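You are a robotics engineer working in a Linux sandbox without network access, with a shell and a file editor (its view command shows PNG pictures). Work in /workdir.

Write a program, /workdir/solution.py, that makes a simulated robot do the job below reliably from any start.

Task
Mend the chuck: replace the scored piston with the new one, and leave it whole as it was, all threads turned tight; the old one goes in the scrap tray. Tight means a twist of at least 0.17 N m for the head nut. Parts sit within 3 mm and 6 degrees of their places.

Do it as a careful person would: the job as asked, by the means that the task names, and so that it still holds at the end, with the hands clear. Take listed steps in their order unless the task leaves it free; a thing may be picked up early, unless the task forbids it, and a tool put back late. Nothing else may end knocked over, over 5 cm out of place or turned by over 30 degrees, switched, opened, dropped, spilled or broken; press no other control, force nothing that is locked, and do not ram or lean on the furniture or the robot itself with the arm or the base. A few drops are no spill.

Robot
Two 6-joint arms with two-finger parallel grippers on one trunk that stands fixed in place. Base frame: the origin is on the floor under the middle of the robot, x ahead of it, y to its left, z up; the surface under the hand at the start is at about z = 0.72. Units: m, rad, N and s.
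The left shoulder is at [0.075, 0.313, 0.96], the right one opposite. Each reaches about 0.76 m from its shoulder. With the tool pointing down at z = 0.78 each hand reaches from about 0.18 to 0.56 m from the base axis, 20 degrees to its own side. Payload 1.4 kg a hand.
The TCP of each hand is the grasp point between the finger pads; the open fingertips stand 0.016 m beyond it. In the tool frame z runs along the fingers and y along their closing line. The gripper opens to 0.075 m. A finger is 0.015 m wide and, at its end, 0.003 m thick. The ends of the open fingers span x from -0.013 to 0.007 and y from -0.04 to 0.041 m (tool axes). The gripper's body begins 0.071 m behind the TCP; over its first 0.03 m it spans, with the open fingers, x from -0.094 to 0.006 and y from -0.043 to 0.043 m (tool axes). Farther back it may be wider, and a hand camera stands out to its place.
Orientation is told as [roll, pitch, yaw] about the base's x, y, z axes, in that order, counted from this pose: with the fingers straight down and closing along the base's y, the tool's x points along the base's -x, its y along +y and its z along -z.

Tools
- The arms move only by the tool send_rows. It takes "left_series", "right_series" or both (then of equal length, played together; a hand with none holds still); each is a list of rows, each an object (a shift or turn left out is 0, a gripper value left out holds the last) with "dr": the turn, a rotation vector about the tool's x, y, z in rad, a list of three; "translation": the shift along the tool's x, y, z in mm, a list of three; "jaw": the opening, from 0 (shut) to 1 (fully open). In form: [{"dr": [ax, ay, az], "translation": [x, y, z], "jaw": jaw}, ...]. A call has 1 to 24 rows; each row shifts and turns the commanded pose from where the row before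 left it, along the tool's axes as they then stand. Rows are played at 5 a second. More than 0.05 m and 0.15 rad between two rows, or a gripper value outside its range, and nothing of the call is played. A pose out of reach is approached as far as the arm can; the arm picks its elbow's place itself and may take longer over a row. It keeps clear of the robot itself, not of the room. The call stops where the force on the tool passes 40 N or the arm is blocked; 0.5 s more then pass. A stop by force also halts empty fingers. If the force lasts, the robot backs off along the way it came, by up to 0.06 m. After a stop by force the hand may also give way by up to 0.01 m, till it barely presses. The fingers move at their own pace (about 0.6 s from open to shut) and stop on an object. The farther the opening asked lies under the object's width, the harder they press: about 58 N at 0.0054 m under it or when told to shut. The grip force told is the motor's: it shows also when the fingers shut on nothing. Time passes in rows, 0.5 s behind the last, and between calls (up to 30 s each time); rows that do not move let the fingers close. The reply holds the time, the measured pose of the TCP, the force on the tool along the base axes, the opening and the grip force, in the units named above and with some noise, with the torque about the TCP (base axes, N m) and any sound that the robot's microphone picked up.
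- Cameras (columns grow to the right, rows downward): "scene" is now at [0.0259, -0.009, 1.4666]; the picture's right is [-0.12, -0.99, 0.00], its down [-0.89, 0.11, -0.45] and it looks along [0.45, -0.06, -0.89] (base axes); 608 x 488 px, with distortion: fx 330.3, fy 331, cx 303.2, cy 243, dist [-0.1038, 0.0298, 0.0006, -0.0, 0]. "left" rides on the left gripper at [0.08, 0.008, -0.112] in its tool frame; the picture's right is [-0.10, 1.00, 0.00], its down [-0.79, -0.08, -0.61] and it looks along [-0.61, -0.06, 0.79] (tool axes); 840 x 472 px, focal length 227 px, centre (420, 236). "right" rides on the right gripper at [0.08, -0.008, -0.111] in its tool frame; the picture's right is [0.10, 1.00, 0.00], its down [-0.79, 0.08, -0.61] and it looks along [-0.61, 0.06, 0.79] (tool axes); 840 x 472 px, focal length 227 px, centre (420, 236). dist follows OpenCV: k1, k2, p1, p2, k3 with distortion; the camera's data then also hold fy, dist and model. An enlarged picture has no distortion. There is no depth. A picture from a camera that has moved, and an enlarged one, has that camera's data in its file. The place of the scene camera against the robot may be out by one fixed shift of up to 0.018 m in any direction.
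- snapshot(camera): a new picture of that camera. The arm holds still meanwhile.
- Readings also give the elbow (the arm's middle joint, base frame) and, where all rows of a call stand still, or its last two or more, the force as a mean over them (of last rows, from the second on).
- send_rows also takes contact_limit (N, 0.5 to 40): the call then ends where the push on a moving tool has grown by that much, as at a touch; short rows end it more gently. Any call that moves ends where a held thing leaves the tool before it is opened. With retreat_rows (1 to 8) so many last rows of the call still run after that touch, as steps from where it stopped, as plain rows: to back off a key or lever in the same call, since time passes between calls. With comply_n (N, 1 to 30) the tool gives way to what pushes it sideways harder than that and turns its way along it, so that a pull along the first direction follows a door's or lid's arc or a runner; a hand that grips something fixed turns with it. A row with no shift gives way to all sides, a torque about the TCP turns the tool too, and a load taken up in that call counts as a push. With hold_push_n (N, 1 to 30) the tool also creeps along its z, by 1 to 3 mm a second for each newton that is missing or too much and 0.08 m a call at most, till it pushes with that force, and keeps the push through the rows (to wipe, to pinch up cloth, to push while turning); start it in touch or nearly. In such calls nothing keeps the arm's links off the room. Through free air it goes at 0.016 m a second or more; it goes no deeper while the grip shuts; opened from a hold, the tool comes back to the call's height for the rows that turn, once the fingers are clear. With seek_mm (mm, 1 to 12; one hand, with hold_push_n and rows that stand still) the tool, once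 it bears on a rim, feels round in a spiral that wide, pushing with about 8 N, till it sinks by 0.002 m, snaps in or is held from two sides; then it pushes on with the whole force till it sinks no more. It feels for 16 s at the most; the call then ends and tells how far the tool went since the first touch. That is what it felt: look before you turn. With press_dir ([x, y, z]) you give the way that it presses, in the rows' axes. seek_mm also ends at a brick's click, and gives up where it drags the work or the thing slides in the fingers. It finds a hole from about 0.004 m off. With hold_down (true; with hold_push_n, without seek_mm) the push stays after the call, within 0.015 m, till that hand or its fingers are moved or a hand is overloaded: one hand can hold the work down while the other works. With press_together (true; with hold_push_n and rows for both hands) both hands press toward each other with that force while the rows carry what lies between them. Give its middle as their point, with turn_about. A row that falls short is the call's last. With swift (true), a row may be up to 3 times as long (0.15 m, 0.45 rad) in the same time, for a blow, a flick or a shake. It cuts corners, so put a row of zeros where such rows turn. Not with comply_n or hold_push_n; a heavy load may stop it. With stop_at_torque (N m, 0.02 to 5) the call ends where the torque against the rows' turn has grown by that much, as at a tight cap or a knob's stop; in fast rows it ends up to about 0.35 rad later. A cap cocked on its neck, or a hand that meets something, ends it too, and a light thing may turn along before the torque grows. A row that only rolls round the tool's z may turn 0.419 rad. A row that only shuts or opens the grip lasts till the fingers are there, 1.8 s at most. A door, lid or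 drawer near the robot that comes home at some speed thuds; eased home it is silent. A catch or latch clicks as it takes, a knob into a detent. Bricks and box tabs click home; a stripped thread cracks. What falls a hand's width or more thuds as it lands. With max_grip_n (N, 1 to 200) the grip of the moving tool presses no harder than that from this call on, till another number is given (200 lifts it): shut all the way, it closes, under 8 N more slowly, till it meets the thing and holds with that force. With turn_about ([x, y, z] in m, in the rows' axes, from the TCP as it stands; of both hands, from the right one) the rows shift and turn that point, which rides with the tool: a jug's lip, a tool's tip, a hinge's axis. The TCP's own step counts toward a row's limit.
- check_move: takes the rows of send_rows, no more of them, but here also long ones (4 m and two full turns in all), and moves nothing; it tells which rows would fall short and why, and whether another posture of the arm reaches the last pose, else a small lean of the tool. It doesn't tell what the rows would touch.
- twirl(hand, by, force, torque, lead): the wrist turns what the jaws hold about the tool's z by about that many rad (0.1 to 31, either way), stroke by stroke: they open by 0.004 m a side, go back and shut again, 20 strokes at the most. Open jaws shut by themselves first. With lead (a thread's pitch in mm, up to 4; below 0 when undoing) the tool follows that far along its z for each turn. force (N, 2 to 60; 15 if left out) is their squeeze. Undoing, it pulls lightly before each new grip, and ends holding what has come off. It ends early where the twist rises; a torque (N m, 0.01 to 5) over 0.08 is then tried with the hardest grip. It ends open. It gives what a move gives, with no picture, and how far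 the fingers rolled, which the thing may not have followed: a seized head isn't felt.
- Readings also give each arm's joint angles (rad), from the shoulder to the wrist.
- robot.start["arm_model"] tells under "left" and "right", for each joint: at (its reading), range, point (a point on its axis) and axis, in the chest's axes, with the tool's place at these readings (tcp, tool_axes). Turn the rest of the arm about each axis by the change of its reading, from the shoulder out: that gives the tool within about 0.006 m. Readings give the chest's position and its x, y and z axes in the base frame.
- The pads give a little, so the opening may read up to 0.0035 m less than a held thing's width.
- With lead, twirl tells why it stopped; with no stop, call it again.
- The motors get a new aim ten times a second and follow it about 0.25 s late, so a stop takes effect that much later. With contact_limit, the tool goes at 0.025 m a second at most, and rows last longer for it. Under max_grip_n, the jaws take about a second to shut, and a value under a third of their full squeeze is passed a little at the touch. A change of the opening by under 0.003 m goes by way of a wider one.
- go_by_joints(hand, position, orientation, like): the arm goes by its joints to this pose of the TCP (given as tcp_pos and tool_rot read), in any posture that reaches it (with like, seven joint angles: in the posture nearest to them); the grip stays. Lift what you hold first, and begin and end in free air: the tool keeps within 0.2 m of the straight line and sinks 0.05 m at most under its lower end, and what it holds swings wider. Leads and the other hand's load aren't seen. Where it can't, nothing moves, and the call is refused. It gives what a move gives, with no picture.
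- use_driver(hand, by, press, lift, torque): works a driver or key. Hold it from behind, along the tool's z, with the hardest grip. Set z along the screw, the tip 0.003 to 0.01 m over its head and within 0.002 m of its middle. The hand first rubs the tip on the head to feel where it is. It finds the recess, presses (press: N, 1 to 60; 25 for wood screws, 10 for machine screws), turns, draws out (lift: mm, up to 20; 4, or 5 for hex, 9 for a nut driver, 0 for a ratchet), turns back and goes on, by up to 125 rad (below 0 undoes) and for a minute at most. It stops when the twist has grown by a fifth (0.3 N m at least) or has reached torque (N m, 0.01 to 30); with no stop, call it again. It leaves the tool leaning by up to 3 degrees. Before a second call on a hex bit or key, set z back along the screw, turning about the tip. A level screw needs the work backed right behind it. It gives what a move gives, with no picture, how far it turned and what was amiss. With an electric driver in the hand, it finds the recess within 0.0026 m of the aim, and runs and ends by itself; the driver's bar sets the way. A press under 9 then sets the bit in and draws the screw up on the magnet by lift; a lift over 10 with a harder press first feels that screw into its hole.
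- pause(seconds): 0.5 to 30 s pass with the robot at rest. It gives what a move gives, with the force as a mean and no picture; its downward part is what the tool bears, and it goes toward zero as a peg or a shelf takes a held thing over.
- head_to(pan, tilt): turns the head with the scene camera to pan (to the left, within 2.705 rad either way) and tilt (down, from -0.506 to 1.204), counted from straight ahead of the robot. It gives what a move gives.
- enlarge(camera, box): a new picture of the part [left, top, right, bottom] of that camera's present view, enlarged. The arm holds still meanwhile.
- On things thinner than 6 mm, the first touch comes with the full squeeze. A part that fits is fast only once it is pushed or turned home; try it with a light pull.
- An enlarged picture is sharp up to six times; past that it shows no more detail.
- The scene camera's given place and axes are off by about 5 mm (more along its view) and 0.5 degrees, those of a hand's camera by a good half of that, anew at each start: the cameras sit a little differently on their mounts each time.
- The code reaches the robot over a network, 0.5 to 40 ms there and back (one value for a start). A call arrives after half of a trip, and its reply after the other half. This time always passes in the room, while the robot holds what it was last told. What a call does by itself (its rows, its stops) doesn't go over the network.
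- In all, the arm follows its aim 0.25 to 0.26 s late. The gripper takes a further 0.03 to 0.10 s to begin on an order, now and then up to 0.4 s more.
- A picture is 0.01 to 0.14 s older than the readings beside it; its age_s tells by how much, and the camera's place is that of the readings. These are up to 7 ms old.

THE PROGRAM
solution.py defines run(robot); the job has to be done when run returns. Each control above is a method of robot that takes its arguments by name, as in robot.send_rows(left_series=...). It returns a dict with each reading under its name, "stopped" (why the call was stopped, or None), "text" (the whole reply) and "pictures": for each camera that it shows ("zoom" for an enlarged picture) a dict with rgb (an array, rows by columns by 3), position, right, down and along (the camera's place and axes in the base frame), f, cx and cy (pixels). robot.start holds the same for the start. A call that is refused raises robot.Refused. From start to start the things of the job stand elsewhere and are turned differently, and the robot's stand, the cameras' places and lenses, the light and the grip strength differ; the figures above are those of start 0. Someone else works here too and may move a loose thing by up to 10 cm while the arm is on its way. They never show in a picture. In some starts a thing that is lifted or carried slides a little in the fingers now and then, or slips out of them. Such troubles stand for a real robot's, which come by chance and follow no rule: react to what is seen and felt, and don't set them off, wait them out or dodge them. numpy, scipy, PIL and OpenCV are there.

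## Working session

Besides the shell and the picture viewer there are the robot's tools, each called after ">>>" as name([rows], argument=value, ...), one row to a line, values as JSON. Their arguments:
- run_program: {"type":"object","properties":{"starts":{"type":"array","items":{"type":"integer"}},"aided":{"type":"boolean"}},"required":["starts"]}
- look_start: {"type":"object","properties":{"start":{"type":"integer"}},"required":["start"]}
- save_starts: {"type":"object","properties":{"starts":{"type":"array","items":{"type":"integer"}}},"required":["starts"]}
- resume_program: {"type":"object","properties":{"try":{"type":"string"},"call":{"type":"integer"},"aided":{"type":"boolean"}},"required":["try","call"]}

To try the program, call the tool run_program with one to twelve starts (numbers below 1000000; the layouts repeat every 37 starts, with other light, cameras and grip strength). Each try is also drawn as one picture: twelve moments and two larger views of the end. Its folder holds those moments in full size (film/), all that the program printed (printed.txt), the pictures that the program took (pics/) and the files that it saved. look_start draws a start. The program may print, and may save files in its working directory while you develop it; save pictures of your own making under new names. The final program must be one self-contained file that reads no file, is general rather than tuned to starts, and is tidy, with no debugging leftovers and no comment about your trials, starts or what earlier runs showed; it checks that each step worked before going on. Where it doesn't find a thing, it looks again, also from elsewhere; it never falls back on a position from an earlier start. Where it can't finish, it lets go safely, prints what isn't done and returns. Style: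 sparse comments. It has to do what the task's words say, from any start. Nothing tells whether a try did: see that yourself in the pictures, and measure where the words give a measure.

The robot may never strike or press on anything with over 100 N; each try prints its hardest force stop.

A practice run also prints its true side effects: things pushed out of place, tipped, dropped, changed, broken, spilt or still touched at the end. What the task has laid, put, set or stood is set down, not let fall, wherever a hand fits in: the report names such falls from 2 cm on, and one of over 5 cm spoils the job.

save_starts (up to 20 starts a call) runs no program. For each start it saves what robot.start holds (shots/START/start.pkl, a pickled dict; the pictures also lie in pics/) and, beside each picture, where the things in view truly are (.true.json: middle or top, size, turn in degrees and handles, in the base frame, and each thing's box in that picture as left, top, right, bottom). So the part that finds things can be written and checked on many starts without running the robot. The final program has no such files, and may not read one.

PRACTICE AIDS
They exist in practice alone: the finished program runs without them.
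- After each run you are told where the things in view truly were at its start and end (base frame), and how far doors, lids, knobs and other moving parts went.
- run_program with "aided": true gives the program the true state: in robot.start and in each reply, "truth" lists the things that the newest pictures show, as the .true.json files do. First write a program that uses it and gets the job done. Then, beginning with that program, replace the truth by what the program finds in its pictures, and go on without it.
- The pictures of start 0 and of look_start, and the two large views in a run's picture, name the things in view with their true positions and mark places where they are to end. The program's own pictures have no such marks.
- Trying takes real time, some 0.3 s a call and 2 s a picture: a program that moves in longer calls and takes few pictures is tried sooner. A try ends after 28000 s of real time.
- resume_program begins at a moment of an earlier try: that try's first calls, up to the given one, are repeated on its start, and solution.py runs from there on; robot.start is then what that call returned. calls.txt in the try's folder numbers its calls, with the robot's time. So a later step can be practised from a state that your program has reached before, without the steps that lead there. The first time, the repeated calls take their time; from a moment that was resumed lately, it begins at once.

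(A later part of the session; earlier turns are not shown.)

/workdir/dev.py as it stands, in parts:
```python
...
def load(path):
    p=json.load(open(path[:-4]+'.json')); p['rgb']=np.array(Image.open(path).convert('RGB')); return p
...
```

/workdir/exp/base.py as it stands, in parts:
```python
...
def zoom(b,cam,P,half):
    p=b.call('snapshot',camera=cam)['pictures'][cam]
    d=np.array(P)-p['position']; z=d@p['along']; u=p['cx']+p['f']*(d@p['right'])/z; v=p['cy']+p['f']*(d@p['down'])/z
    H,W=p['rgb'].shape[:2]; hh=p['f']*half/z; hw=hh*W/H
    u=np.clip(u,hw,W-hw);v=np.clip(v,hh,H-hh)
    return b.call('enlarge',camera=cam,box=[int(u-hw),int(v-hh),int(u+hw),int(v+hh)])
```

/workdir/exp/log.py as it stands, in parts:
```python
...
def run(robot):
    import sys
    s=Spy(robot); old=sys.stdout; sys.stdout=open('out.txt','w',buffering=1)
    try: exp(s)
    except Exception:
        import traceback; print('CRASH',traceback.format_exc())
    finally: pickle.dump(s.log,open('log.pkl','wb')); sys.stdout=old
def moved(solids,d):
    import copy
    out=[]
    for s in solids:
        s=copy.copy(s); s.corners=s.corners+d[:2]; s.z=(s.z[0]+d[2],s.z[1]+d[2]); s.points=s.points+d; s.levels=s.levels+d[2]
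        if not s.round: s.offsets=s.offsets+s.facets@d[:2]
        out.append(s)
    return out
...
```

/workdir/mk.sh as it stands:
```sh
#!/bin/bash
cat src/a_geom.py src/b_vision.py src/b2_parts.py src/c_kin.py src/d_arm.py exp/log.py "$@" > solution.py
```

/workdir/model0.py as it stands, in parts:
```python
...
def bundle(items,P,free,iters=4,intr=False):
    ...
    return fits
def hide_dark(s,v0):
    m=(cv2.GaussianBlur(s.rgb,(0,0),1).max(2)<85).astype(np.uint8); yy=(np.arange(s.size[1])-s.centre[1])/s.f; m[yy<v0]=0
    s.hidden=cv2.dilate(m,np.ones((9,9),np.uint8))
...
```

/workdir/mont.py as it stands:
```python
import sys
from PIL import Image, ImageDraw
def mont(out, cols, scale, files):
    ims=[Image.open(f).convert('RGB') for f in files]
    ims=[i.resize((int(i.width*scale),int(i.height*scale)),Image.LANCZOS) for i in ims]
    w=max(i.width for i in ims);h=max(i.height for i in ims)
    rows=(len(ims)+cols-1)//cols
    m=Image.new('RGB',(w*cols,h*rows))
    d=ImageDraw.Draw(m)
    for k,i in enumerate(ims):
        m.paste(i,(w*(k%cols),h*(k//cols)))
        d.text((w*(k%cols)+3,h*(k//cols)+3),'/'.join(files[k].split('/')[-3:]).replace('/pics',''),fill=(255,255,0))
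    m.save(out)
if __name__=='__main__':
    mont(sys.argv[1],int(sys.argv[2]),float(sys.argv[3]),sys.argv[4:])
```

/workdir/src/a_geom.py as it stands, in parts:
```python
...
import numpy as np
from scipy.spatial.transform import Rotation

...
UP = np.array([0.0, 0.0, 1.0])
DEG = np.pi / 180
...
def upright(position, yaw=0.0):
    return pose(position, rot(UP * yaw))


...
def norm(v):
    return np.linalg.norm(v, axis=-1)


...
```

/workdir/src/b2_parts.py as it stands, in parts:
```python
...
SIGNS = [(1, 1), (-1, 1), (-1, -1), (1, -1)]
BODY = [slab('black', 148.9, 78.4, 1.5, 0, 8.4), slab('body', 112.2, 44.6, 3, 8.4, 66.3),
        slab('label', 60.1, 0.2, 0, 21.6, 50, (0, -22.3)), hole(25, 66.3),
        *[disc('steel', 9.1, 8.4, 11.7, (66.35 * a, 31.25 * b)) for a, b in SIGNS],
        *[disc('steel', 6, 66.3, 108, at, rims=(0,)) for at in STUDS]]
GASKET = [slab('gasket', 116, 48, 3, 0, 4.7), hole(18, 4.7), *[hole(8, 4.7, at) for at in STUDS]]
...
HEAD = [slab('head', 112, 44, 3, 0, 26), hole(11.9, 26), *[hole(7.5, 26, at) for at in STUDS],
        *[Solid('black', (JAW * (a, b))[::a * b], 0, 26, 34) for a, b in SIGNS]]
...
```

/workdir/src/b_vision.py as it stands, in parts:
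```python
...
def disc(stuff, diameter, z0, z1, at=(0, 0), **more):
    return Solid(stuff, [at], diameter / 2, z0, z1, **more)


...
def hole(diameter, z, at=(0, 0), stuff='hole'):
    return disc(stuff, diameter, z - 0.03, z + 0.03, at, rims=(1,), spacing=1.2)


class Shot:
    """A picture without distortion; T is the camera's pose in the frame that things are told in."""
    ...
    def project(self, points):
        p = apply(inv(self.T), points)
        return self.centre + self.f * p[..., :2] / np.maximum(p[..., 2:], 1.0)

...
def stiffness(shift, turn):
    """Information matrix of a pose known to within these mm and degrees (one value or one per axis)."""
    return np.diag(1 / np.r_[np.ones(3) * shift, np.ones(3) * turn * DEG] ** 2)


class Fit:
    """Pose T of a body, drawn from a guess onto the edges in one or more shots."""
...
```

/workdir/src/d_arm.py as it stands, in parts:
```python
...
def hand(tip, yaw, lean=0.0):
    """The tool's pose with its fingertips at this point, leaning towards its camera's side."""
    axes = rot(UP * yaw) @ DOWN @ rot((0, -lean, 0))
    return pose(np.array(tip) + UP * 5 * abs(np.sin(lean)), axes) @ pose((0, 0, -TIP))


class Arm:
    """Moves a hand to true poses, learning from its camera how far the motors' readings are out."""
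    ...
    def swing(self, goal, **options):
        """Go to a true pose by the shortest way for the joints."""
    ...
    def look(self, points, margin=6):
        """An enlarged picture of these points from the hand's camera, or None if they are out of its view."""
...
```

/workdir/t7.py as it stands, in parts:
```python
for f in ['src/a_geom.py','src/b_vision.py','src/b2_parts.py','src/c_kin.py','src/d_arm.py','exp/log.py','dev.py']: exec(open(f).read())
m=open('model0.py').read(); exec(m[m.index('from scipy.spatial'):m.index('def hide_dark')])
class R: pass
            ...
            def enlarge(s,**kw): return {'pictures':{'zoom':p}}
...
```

View /workdir/pics/a.png

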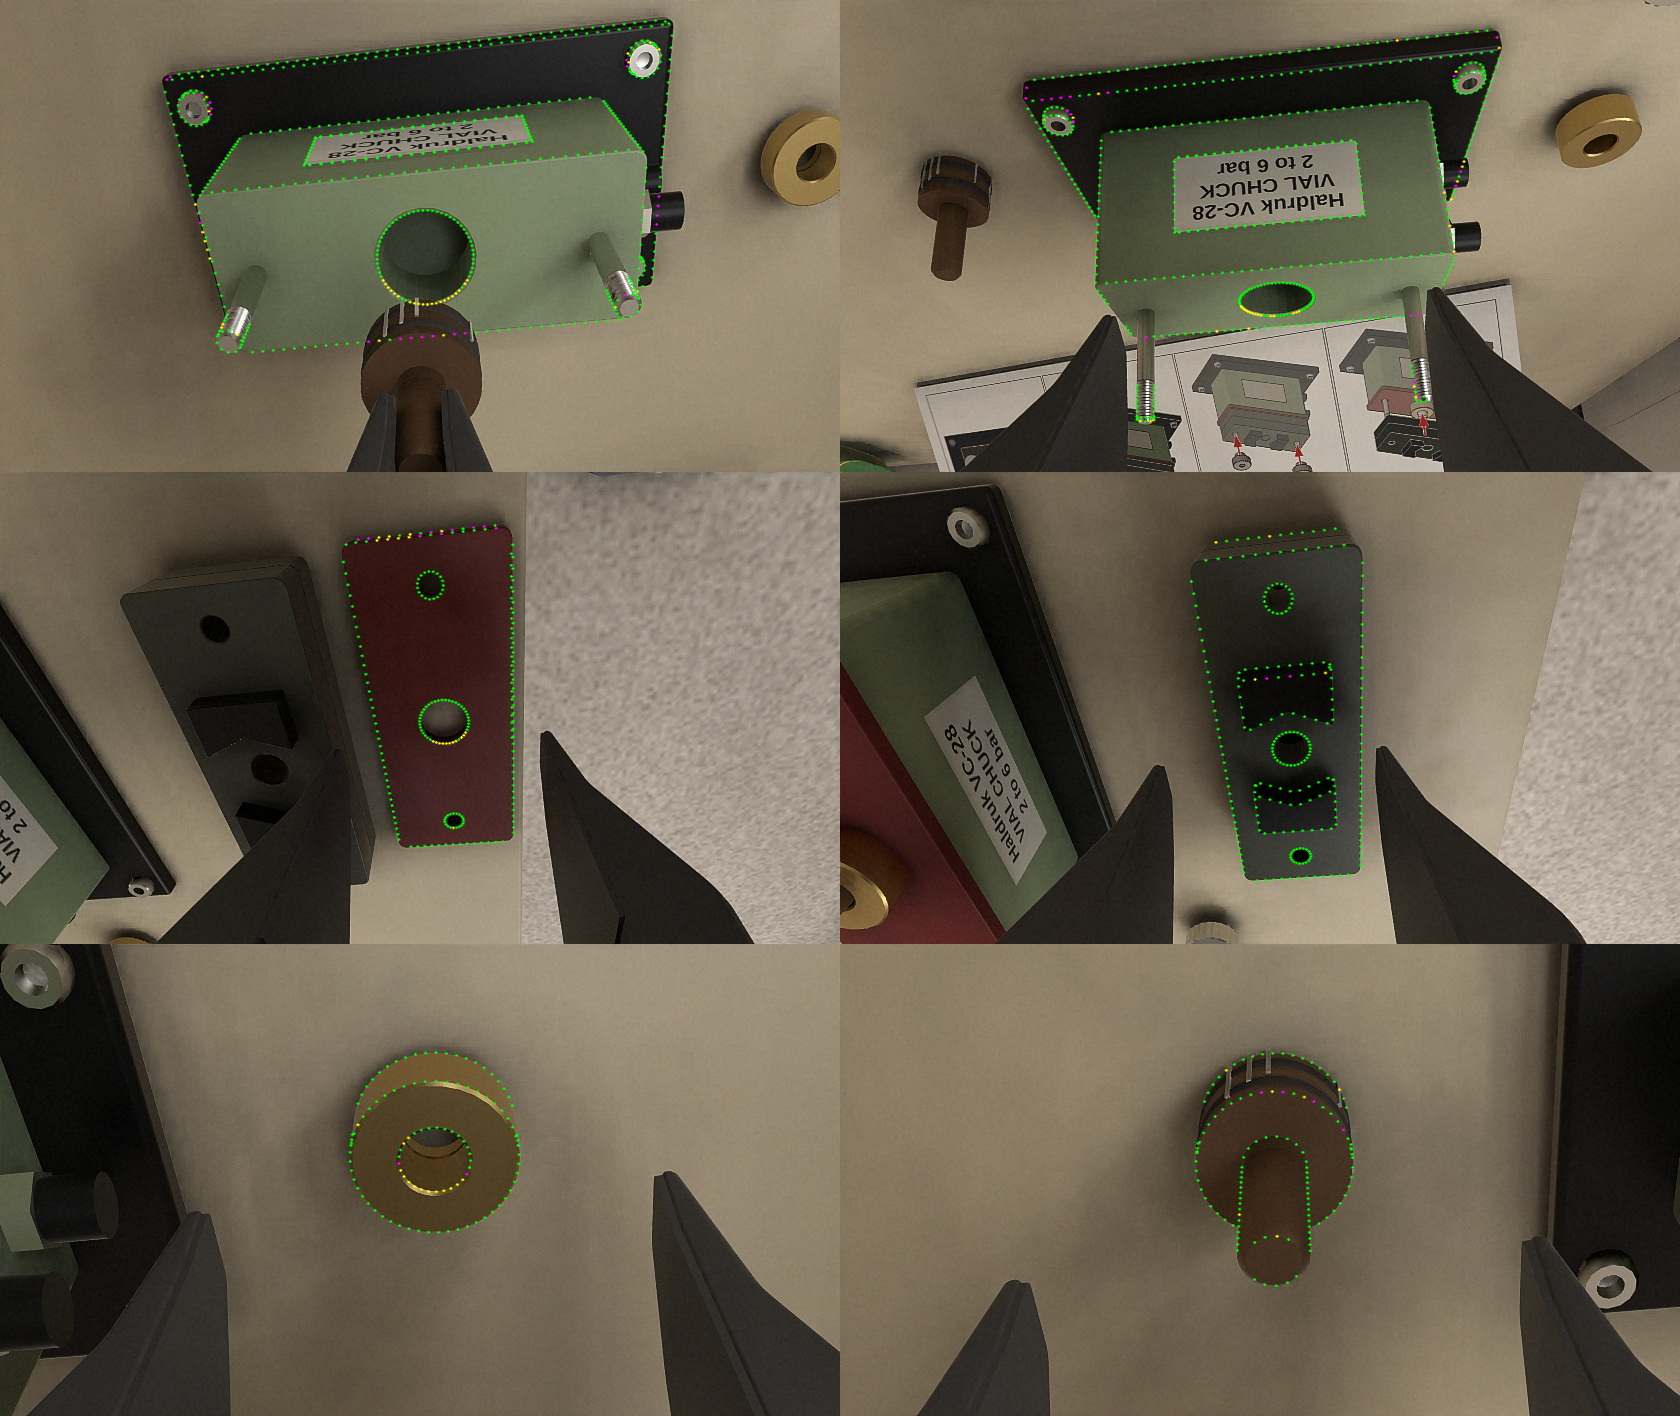

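```bash
cd /workdir && ls runs/012_start0/pics/*zoom.png | xargs -n1 basename | tr '\n' ' '; ls runs/004_start0/pics/*zoom.png runs/005_start0/pics/*zoom.png | tr '\n' ' ' | sed 's/runs.//g;s/_start0.pics//g'; python3 - <<'E'
import glob,subprocess
f=sorted(glob.glob('/workdir/runs/012_start0/pics/*zoom.png')); g=sorted(glob.glob('/workdir/runs/012_start9/pics/*zoom.png'))
subprocess.run(['python3','/workdir/mont.py','/workdir/pics/a.png','2','0.8',f[9],f[11],g[-3],g[-1]])
E
```

```text
006_zoom.png 008_zoom.png 010_zoom.png 013_zoom.png 015_zoom.png 017_zoom.png 020_zoom.png 025_zoom.png 072_zoom.png 091_zoom.png 095_zoom.png 100_zoom.png 104_zoom.png 110_zoom.png 173_zoom.png 187_zoom.png 191_zoom.png 196_zoom.png 004/064_zoom.png 004/067_zoom.png 004/073_zoom.png 004/076_zoom.png 005/002_zoom.png 005/007_zoom.png 005/009_zoom.png 005/011_zoom.png 005/013_zoom.png 005/019_zoom.png 005/021_zoom.png 005/025_zoom.png 005/028_zoom.png 005/035_zoom.png 005/039_zoom.png 
```

View /workdir/pics/a.png

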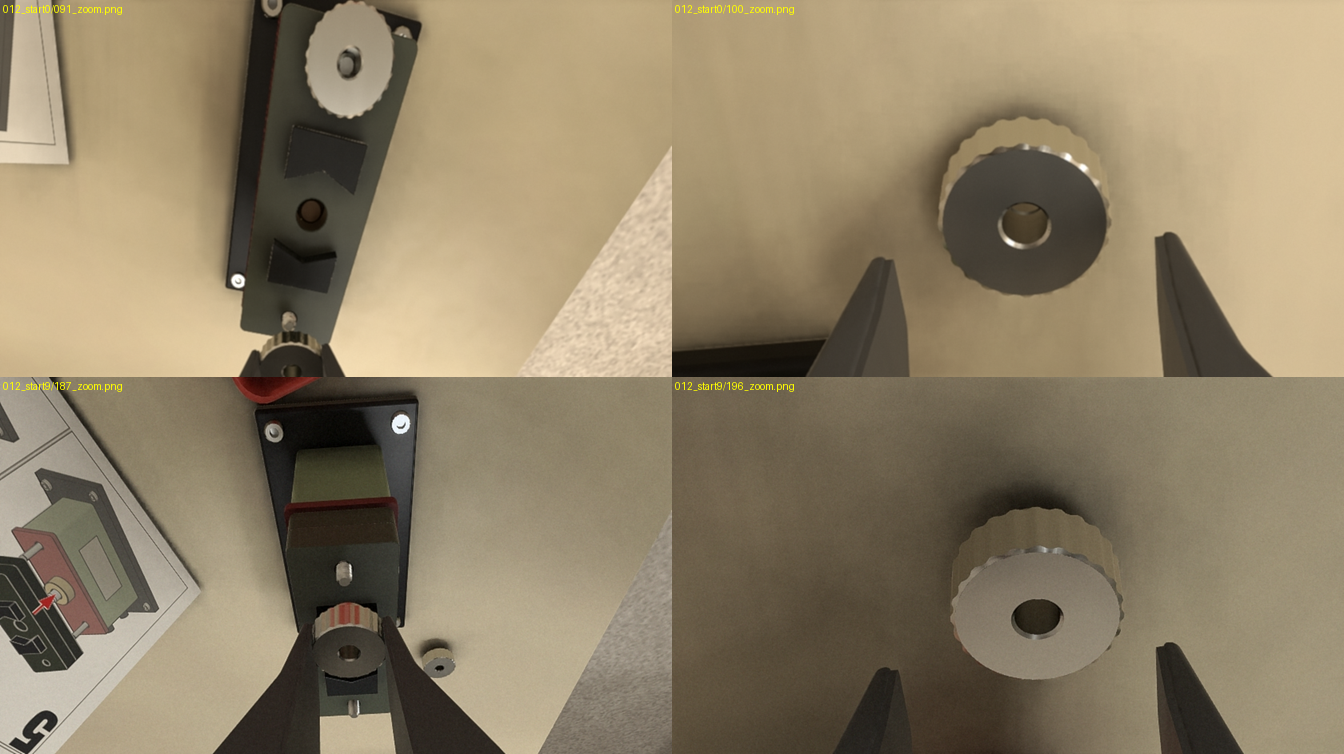

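```bash
cd /workdir && cat > t8.py <<'E'
for f in ['src/a_geom.py','src/b_vision.py','src/b2_parts.py','src/c_kin.py','src/d_arm.py','exp/log.py','dev.py']: exec(open(f).read())
m=open('model0.py').read(); exec(m[m.index('from scipy.spatial'):m.index('def hide_dark')])
W=BODY+moved(GASKET,np.array([0,0,66.3]))+moved(HEAD,np.array([0,0,71]))
P=dict(td=23.8,kd=24.8,k0=8.6,h=7,tz=18)
nut=lambda P,x:[disc('steel',P['kd'],97+P['k0'],97+17.2,(x,0),rims=(0,)),disc('steel',P['td'],97+17.2,97+P['tz'],(x,0),rims=(1,)),hole(P['h'],97+P['tz'],(x,0))]
bld=lambda P:W+nut(P,45)+nut(P,-45)
items=[]
for s,xy in[(0,(435,178)),(6,(485,228)),(9,(485,128)),(22,(435,228))]:
    for n in sorted(glob.glob(f'runs/012_start{s}/pics/*zoom.png'))[2:7]:
        sh=Shot(load(n)); f=Fit([sh],bld(P),upright((*xy,720),-np.pi/2),stiffness(15,5),search=25,slack=4); f=Fit([sh],bld(P),f.T,stiffness(15,5),slack=2)
        if f.score>.6: items.append([sh,bld,f.T,0])
bundle(items,P,list(P),iters=3)
E
python3 t8.py | tail -2;  python3 mont.py pics/a.png 2 0.8 runs/004_start0/pics/07[36]_zoom.png
```

```text
rms 0.483 [0.68 0.72 0.7  0.72 0.69 0.73 0.71 0.73 0.71 0.7  0.69 0.71 0.69 0.73 0.7  0.74]  
td=25.05(0.03) kd=25.02(0.05) k0=8.53(0.05) h=6.58(0.04) tz=17.80(0.02)
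```

View /workdir/pics/a.png

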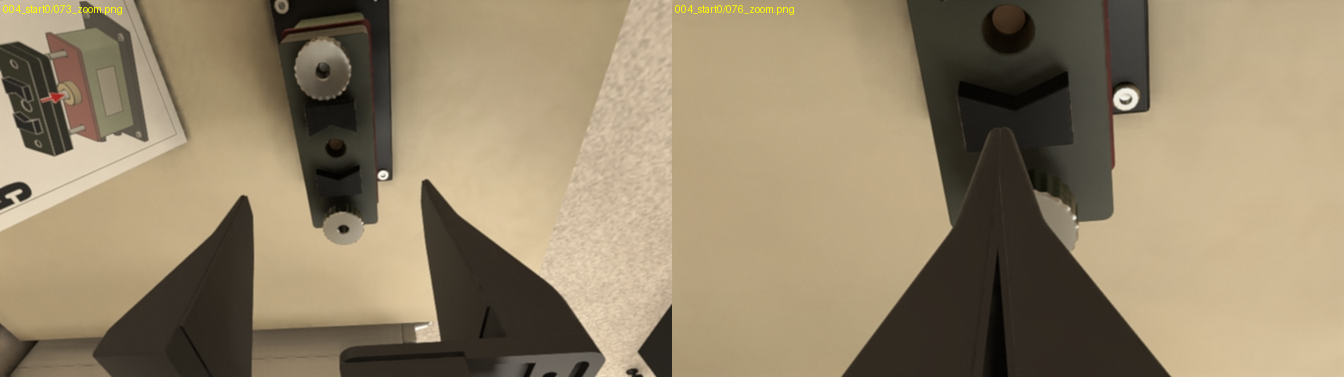

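```bash
cd /workdir && cat > exp/e9.py <<'E'
def exp(robot):
    A=[Arm(robot,s) for s in('left','right')]
    for a,s in zip(A,(1,-1)): a.swing(hand((270,320*s,1060),0,25*DEG))
    h,w=robot.start['pictures']['scene']['rgb'].shape[:2]
    r=robot.enlarge(camera='scene',box=[0,0,w,h]); wide=Shot(r['pictures']['zoom']); T=robot.truth; pickle.dump(T,open('truth.pkl','wb'))
    p=robot.start['pictures']['scene']; print({k:v for k,v in p.items() if k!='rgb'}); print({k:v for k,v in r['pictures']['zoom'].items() if k!='rgb'})
    for n,R in(('jaw head',110),('new piston',60),('scrap tray',110),('blue piston tray',100)):
        t=[t for t in T if t['name']==n and 'centre' in t]
        if not t: continue
        c=np.array(t[0]['centre'])*1000; px=wide.project([c+(R*i,R*j,0) for i,j in SIGNS])
        robot.enlarge(camera='scene',box=[int(v) for v in(*np.maximum(px.min(0),0),*np.minimum(px.max(0),(w,h)))])
    c=np.array([t for t in T if t['name']=='new piston'][0]['centre'])*1000
    a=A[1]; d=c-a.chain.points[0]; yaw=np.arctan2(d[1],d[0]); lean=np.clip((norm(d[:2])-300)/400,0,.7)
    for z in(120,40):
        a.swing(hand(c+UP*z,yaw,lean)); a.look([c+(50*i,50*j,0) for i,j in SIGNS])
E
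./mk.sh exp/e9.py
```

```text
(no output)
```

>>> run_program(starts=[40,41,49,56,60,69,70,11], aided=true)

```text
start 40: the program ran to its end; ended at 8 s after 10 calls; force stops 0; side effects: none; picture: runs/015_start40/film.png
truly, at the start (base frame, m): new piston middle [0.363, -0.28, 0.746], turned -108.0 degrees; head gasket middle [0.485, 0.228, 0.788], turned -90.0 degrees; jaw head middle [0.485, 0.228, 0.808], turned -90.0 degrees; head nut middle [0.485, 0.273, 0.826], turned -90.0 degrees; head nut middle [0.485, 0.183, 0.826], turned -90.0 degrees; scrap tray top [0.43, -0.047, 0.724], turned 145.0 degrees; scrap tray middle [0.43, -0.047, 0.732], turned 145.0 degrees; blue piston tray middle [0.394, -0.267, 0.725], turned -118.0 degrees; spray bottle middle [0.6, 0.65, 1.035], turned -20.0 degrees; sponge middle [0.52, 0.82, 0.916]
truly, at the end (base frame, m): new piston middle [0.363, -0.28, 0.746], turned -108.0 degrees; head gasket middle [0.485, 0.228, 0.788], turned -90.0 degrees; jaw head middle [0.485, 0.228, 0.808], turned -90.0 degrees; head nut middle [0.485, 0.273, 0.826], turned -90.0 degrees; head nut middle [0.485, 0.183, 0.826], turned -90.0 degrees; scrap tray top [0.43, -0.047, 0.724], turned 145.0 degrees; blue piston tray middle [0.394, -0.267, 0.725], turned -118.0 degrees; scrap tray middle [0.43, -0.047, 0.732], turned 145.0 degrees

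start 41: the program ran to its end; ended at 7 s after 10 calls; force stops 0; side effects: none; picture: runs/015_start41/film.png
truly, at the start (base frame, m): new piston middle [0.322, -0.272, 0.742], turned 71.0 degrees; head gasket middle [0.385, 0.228, 0.788], turned -90.0 degrees; jaw head middle [0.385, 0.228, 0.808], turned -90.0 degrees; head nut middle [0.385, 0.273, 0.826], turned -90.0 degrees; head nut middle [0.385, 0.183, 0.826], turned -90.0 degrees; scrap tray top [0.415, 0.064, 0.724], turned -10.0 degrees; blue piston tray middle [0.361, -0.204, 0.725], turned -67.0 degrees; scrap tray middle [0.415, 0.064, 0.732], turned -10.0 degrees; spray bottle middle [0.5, 0.65, 1.035], turned -20.0 degrees
truly, at the end (base frame, m): new piston middle [0.322, -0.272, 0.742], turned 71.0 degrees; head gasket middle [0.385, 0.228, 0.788], turned -90.0 degrees; jaw head middle [0.385, 0.228, 0.808], turned -90.0 degrees; head nut middle [0.385, 0.273, 0.826], turned -90.0 degrees; head nut middle [0.385, 0.183, 0.826], turned -90.0 degrees; scrap tray top [0.415, 0.064, 0.724], turned -10.0 degrees; blue piston tray middle [0.361, -0.204, 0.725], turned -67.0 degrees; scrap tray middle [0.415, 0.064, 0.732], turned -10.0 degrees; spray bottle middle [0.5, 0.65, 1.035], turned -20.0 degrees

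start 49: the program ran to its end; ended at 9 s after 11 calls; force stops 0; side effects: none; picture: runs/015_start49/film.png
truly, at the start (base frame, m): new piston middle [0.6, -0.069, 0.742], turned -28.0 degrees; head gasket middle [0.485, 0.128, 0.788], turned -90.0 degrees; jaw head middle [0.485, 0.128, 0.808], turned -90.0 degrees; head nut middle [0.485, 0.173, 0.826], turned -90.0 degrees; head nut middle [0.485, 0.083, 0.826], turned -90.0 degrees; scrap tray top [0.37, -0.085, 0.724], turned -148.0 degrees; scrap tray middle [0.37, -0.085, 0.732], turned -148.0 degrees; spray bottle trigger middle [0.566, 0.562, 1.125], turned to -0.0 degrees (shut 0.0, open 20.0); spray bottle middle [0.6, 0.55, 1.035], turned -20.0 degrees; sponge middle [0.52, 0.72, 0.916]; blue piston tray middle [0.415, -0.322, 0.725], turned -90.0 degrees
truly, at the end (base frame, m): new piston middle [0.6, -0.069, 0.742], turned -28.0 degrees; head gasket middle [0.485, 0.128, 0.788], turned -90.0 degrees; jaw head middle [0.485, 0.128, 0.808], turned -90.0 degrees; head nut middle [0.485, 0.173, 0.826], turned -90.0 degrees; head nut middle [0.485, 0.083, 0.826], turned -90.0 degrees; scrap tray top [0.37, -0.085, 0.724], turned -148.0 degrees; scrap tray middle [0.37, -0.085, 0.732], turned -148.0 degrees; leaflet middle [0.799, 0.036, 0.853], turned -89.0 degrees; blue piston tray middle [0.415, -0.322, 0.725], turned -90.0 degrees; spray bottle trigger middle [0.566, 0.562, 1.125], turned to -0.0 degrees (shut 0.0, open 20.0); spray bottle middle [0.6, 0.55, 1.035], turned -20.0 degrees
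truly, parts that move: spray bottle trigger turns from 0 (shut) to 20 (open) degrees: -0 at the start, -0 to -0 on the way, -0 at the end

start 56: the program ran to its end; ended at 6 s after 11 calls; force stops 0; side effects: none; picture: runs/015_start56/film.png
truly, at the start (base frame, m): new piston middle [0.354, -0.234, 0.742], turned -80.0 degrees; head gasket middle [0.504, -0.111, 0.788], turned -135.0 degrees; jaw head middle [0.504, -0.111, 0.808], turned -135.0 degrees; head nut middle [0.536, -0.079, 0.826], turned -135.0 degrees; head nut middle [0.472, -0.143, 0.826], turned -135.0 degrees; scrap tray top [0.243, -0.486, 0.724], turned -135.0 degrees; blue piston tray middle [0.136, -0.38, 0.725], turned -135.0 degrees; scrap tray middle [0.243, -0.486, 0.732], turned -135.0 degrees
truly, at the end (base frame, m): new piston middle [0.354, -0.234, 0.742], turned -80.0 degrees; head gasket middle [0.504, -0.111, 0.788], turned -135.0 degrees; jaw head middle [0.504, -0.111, 0.808], turned -135.0 degrees; head nut middle [0.536, -0.079, 0.826], turned -135.0 degrees; head nut middle [0.472, -0.143, 0.826], turned -135.0 degrees; blue piston tray middle [0.136, -0.38, 0.725], turned -135.0 degrees; scrap tray middle [0.243, -0.486, 0.732], turned -135.0 degrees; leaflet middle [0.625, -0.47, 0.853], turned -136.0 degrees

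start 60: the program ran to its end; ended at 8 s after 10 calls; force stops 0; side effects: none; picture: runs/015_start60/film.png
truly, at the start (base frame, m): new piston middle [0.507, -0.12, 0.742], turned 132.0 degrees; head gasket middle [0.535, 0.078, 0.788], turned -90.0 degrees; jaw head middle [0.535, 0.078, 0.808], turned -90.0 degrees; head nut middle [0.535, 0.123, 0.826], turned -90.0 degrees; head nut middle [0.535, 0.033, 0.826], turned -90.0 degrees; scrap tray top [0.619, -0.103, 0.724], turned 169.0 degrees; sponge middle [0.57, 0.67, 0.916]; spray bottle trigger middle [0.616, 0.513, 1.125], turned to -0.0 degrees (shut 0.0, open 20.0); spray bottle middle [0.65, 0.5, 1.035], turned -20.0 degrees; scrap tray middle [0.619, -0.103, 0.732], turned 169.0 degrees; blue piston tray middle [0.465, -0.372, 0.725], turned -90.0 degrees
truly, at the end (base frame, m): new piston middle [0.507, -0.12, 0.742], turned 132.0 degrees; head gasket middle [0.535, 0.078, 0.788], turned -90.0 degrees; jaw head middle [0.535, 0.078, 0.808], turned -90.0 degrees; head nut middle [0.535, 0.123, 0.826], turned -90.0 degrees; head nut middle [0.535, 0.033, 0.826], turned -90.0 degrees; scrap tray top [0.619, -0.103, 0.724], turned 169.0 degrees; scrap tray middle [0.619, -0.103, 0.732], turned 169.0 degrees; blue piston tray middle [0.465, -0.372, 0.725], turned -90.0 degrees; leaflet middle [0.894, -0.083, 0.853], turned -91.0 degrees; spray bottle trigger middle [0.616, 0.513, 1.125], turned to -0.0 degrees (shut 0.0, open 20.0); spray bottle middle [0.65, 0.5, 1.035], turned -20.0 degrees
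truly, parts that move: spray bottle trigger turns from 0 (shut) to 20 (open) degrees: -0 at the start, -0 to -0 on the way, -0 at the end

start 69: the program ran to its end; ended at 9 s after 10 calls; force stops 0; side effects: none; picture: runs/015_start69/film.png
truly, at the start (base frame, m): new piston middle [0.531, -0.163, 0.742], turned -97.0 degrees; head gasket middle [0.485, 0.228, 0.788], turned -90.0 degrees; jaw head middle [0.485, 0.228, 0.808], turned -90.0 degrees; head nut middle [0.485, 0.273, 0.826], turned -90.0 degrees; head nut middle [0.485, 0.183, 0.826], turned -90.0 degrees; scrap tray top [0.541, -0.029, 0.724], turned 151.0 degrees; blue piston tray middle [0.415, -0.222, 0.725], turned -90.0 degrees; scrap tray middle [0.541, -0.029, 0.732], turned 151.0 degrees
truly, at the end (base frame, m): new piston middle [0.531, -0.163, 0.742], turned -97.0 degrees; head gasket middle [0.485, 0.228, 0.788], turned -90.0 degrees; jaw head middle [0.485, 0.228, 0.808], turned -90.0 degrees; head nut middle [0.485, 0.273, 0.826], turned -90.0 degrees; head nut middle [0.485, 0.183, 0.826], turned -90.0 degrees; scrap tray top [0.541, -0.029, 0.724], turned 151.0 degrees; blue piston tray middle [0.415, -0.222, 0.725], turned -90.0 degrees; scrap tray middle [0.541, -0.029, 0.732], turned 151.0 degrees; leaflet middle [0.788, 0.071, 0.853], turned -91.0 degrees; pack of surface wipes middle [0.885, -0.312, 0.746], turned -96.0 degrees

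start 70: the program ran to its end; ended at 8 s after 11 calls; force stops 0; side effects: none; picture: runs/015_start70/film.png
truly, at the start (base frame, m): new piston middle [0.559, -0.177, 0.742], turned 38.0 degrees; head gasket middle [0.435, 0.178, 0.788], turned -90.0 degrees; jaw head middle [0.435, 0.178, 0.808], turned -90.0 degrees; head nut middle [0.435, 0.223, 0.826], turned -90.0 degrees; head nut middle [0.435, 0.133, 0.826], turned -90.0 degrees; scrap tray top [0.391, -0.082, 0.724], turned -91.0 degrees; scrap tray middle [0.391, -0.082, 0.732], turned -91.0 degrees; blue piston tray middle [0.365, -0.272, 0.725], turned -90.0 degrees; spray bottle middle [0.55, 0.6, 1.035], turned -20.0 degrees; sponge middle [0.47, 0.77, 0.916]
truly, at the end (base frame, m): new piston middle [0.559, -0.177, 0.742], turned 38.0 degrees; head gasket middle [0.435, 0.178, 0.788], turned -90.0 degrees; jaw head middle [0.435, 0.178, 0.808], turned -90.0 degrees; head nut middle [0.435, 0.223, 0.826], turned -90.0 degrees; head nut middle [0.435, 0.133, 0.826], turned -90.0 degrees; scrap tray top [0.391, -0.082, 0.724], turned -91.0 degrees; scrap tray middle [0.391, -0.082, 0.732], turned -91.0 degrees; blue piston tray middle [0.365, -0.272, 0.725], turned -90.0 degrees; pack of surface wipes middle [0.835, -0.362, 0.746], turned -96.0 degrees; leaflet middle [0.776, 0.081, 0.853], turned -81.0 degrees; spray bottle middle [0.55, 0.6, 1.035], turned -20.0 degrees

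start 11: the program ran to its end; ended at 8 s after 11 calls; force stops 0; side effects: none; picture: runs/015_start11/film.png
truly, at the start (base frame, m): new piston middle [0.275, -0.14, 0.742], turned -166.0 degrees; head gasket middle [0.504, -0.111, 0.788], turned -135.0 degrees; jaw head middle [0.504, -0.111, 0.808], turned -135.0 degrees; head nut middle [0.536, -0.079, 0.826], turned -135.0 degrees; head nut middle [0.472, -0.143, 0.826], turned -135.0 degrees; scrap tray top [0.328, -0.31, 0.724], turned -134.0 degrees; scrap tray middle [0.328, -0.31, 0.732], turned -134.0 degrees; blue piston tray middle [0.136, -0.38, 0.725], turned -135.0 degrees; leaflet middle [0.628, -0.413, 0.853], turned -140.0 degrees
truly, at the end (base frame, m): new piston middle [0.275, -0.14, 0.742], turned -166.0 degrees; head gasket middle [0.504, -0.111, 0.788], turned -135.0 degrees; jaw head middle [0.504, -0.111, 0.808], turned -135.0 degrees; head nut middle [0.536, -0.079, 0.826], turned -135.0 degrees; head nut middle [0.472, -0.143, 0.826], turned -135.0 degrees; scrap tray top [0.328, -0.31, 0.724], turned -134.0 degrees; scrap tray middle [0.328, -0.31, 0.732], turned -134.0 degrees; blue piston tray middle [0.136, -0.38, 0.725], turned -135.0 degrees; leaflet middle [0.628, -0.413, 0.853], turned -140.0 degrees
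```

```bash
cd /workdir; cat runs/015_start40/out.txt; grep -l CRASH runs/015*/out.txt; python3 mont.py pics/a.png 4 0.65 runs/015*/pics/003_zoom.png;  python3 mont.py pics/b.png 4 0.4 runs/015*/pics/005_zoom.png $(for d in runs/015*; do ls $d/pics/*zoom.png | tail -1; done)
```

```text
{'position': array([ 0.04, -0.01,  1.48]), 'right': array([-0.12, -0.99,  0.  ]), 'down': array([-0.8 ,  0.09, -0.6 ]), 'along': array([ 0.59, -0.07, -0.8 ]), 'f': 346.0, 'cx': 303.2, 'cy': 243.0, 'fy': 346.7, 'dist': array([-0.1 ,  0.03,  0.  , -0.  ,  0.  ]), 'model': 'radial', 'age_s': 0.039}
{'position': array([ 0.04, -0.01,  1.48]), 'right': array([-0.12, -0.99,  0.  ]), 'down': array([-0.8 ,  0.09, -0.6 ]), 'along': array([ 0.59, -0.07, -0.8 ]), 'f': 314.8, 'cx': 303.1, 'cy': 242.7, 'age_s': 0.016}
```

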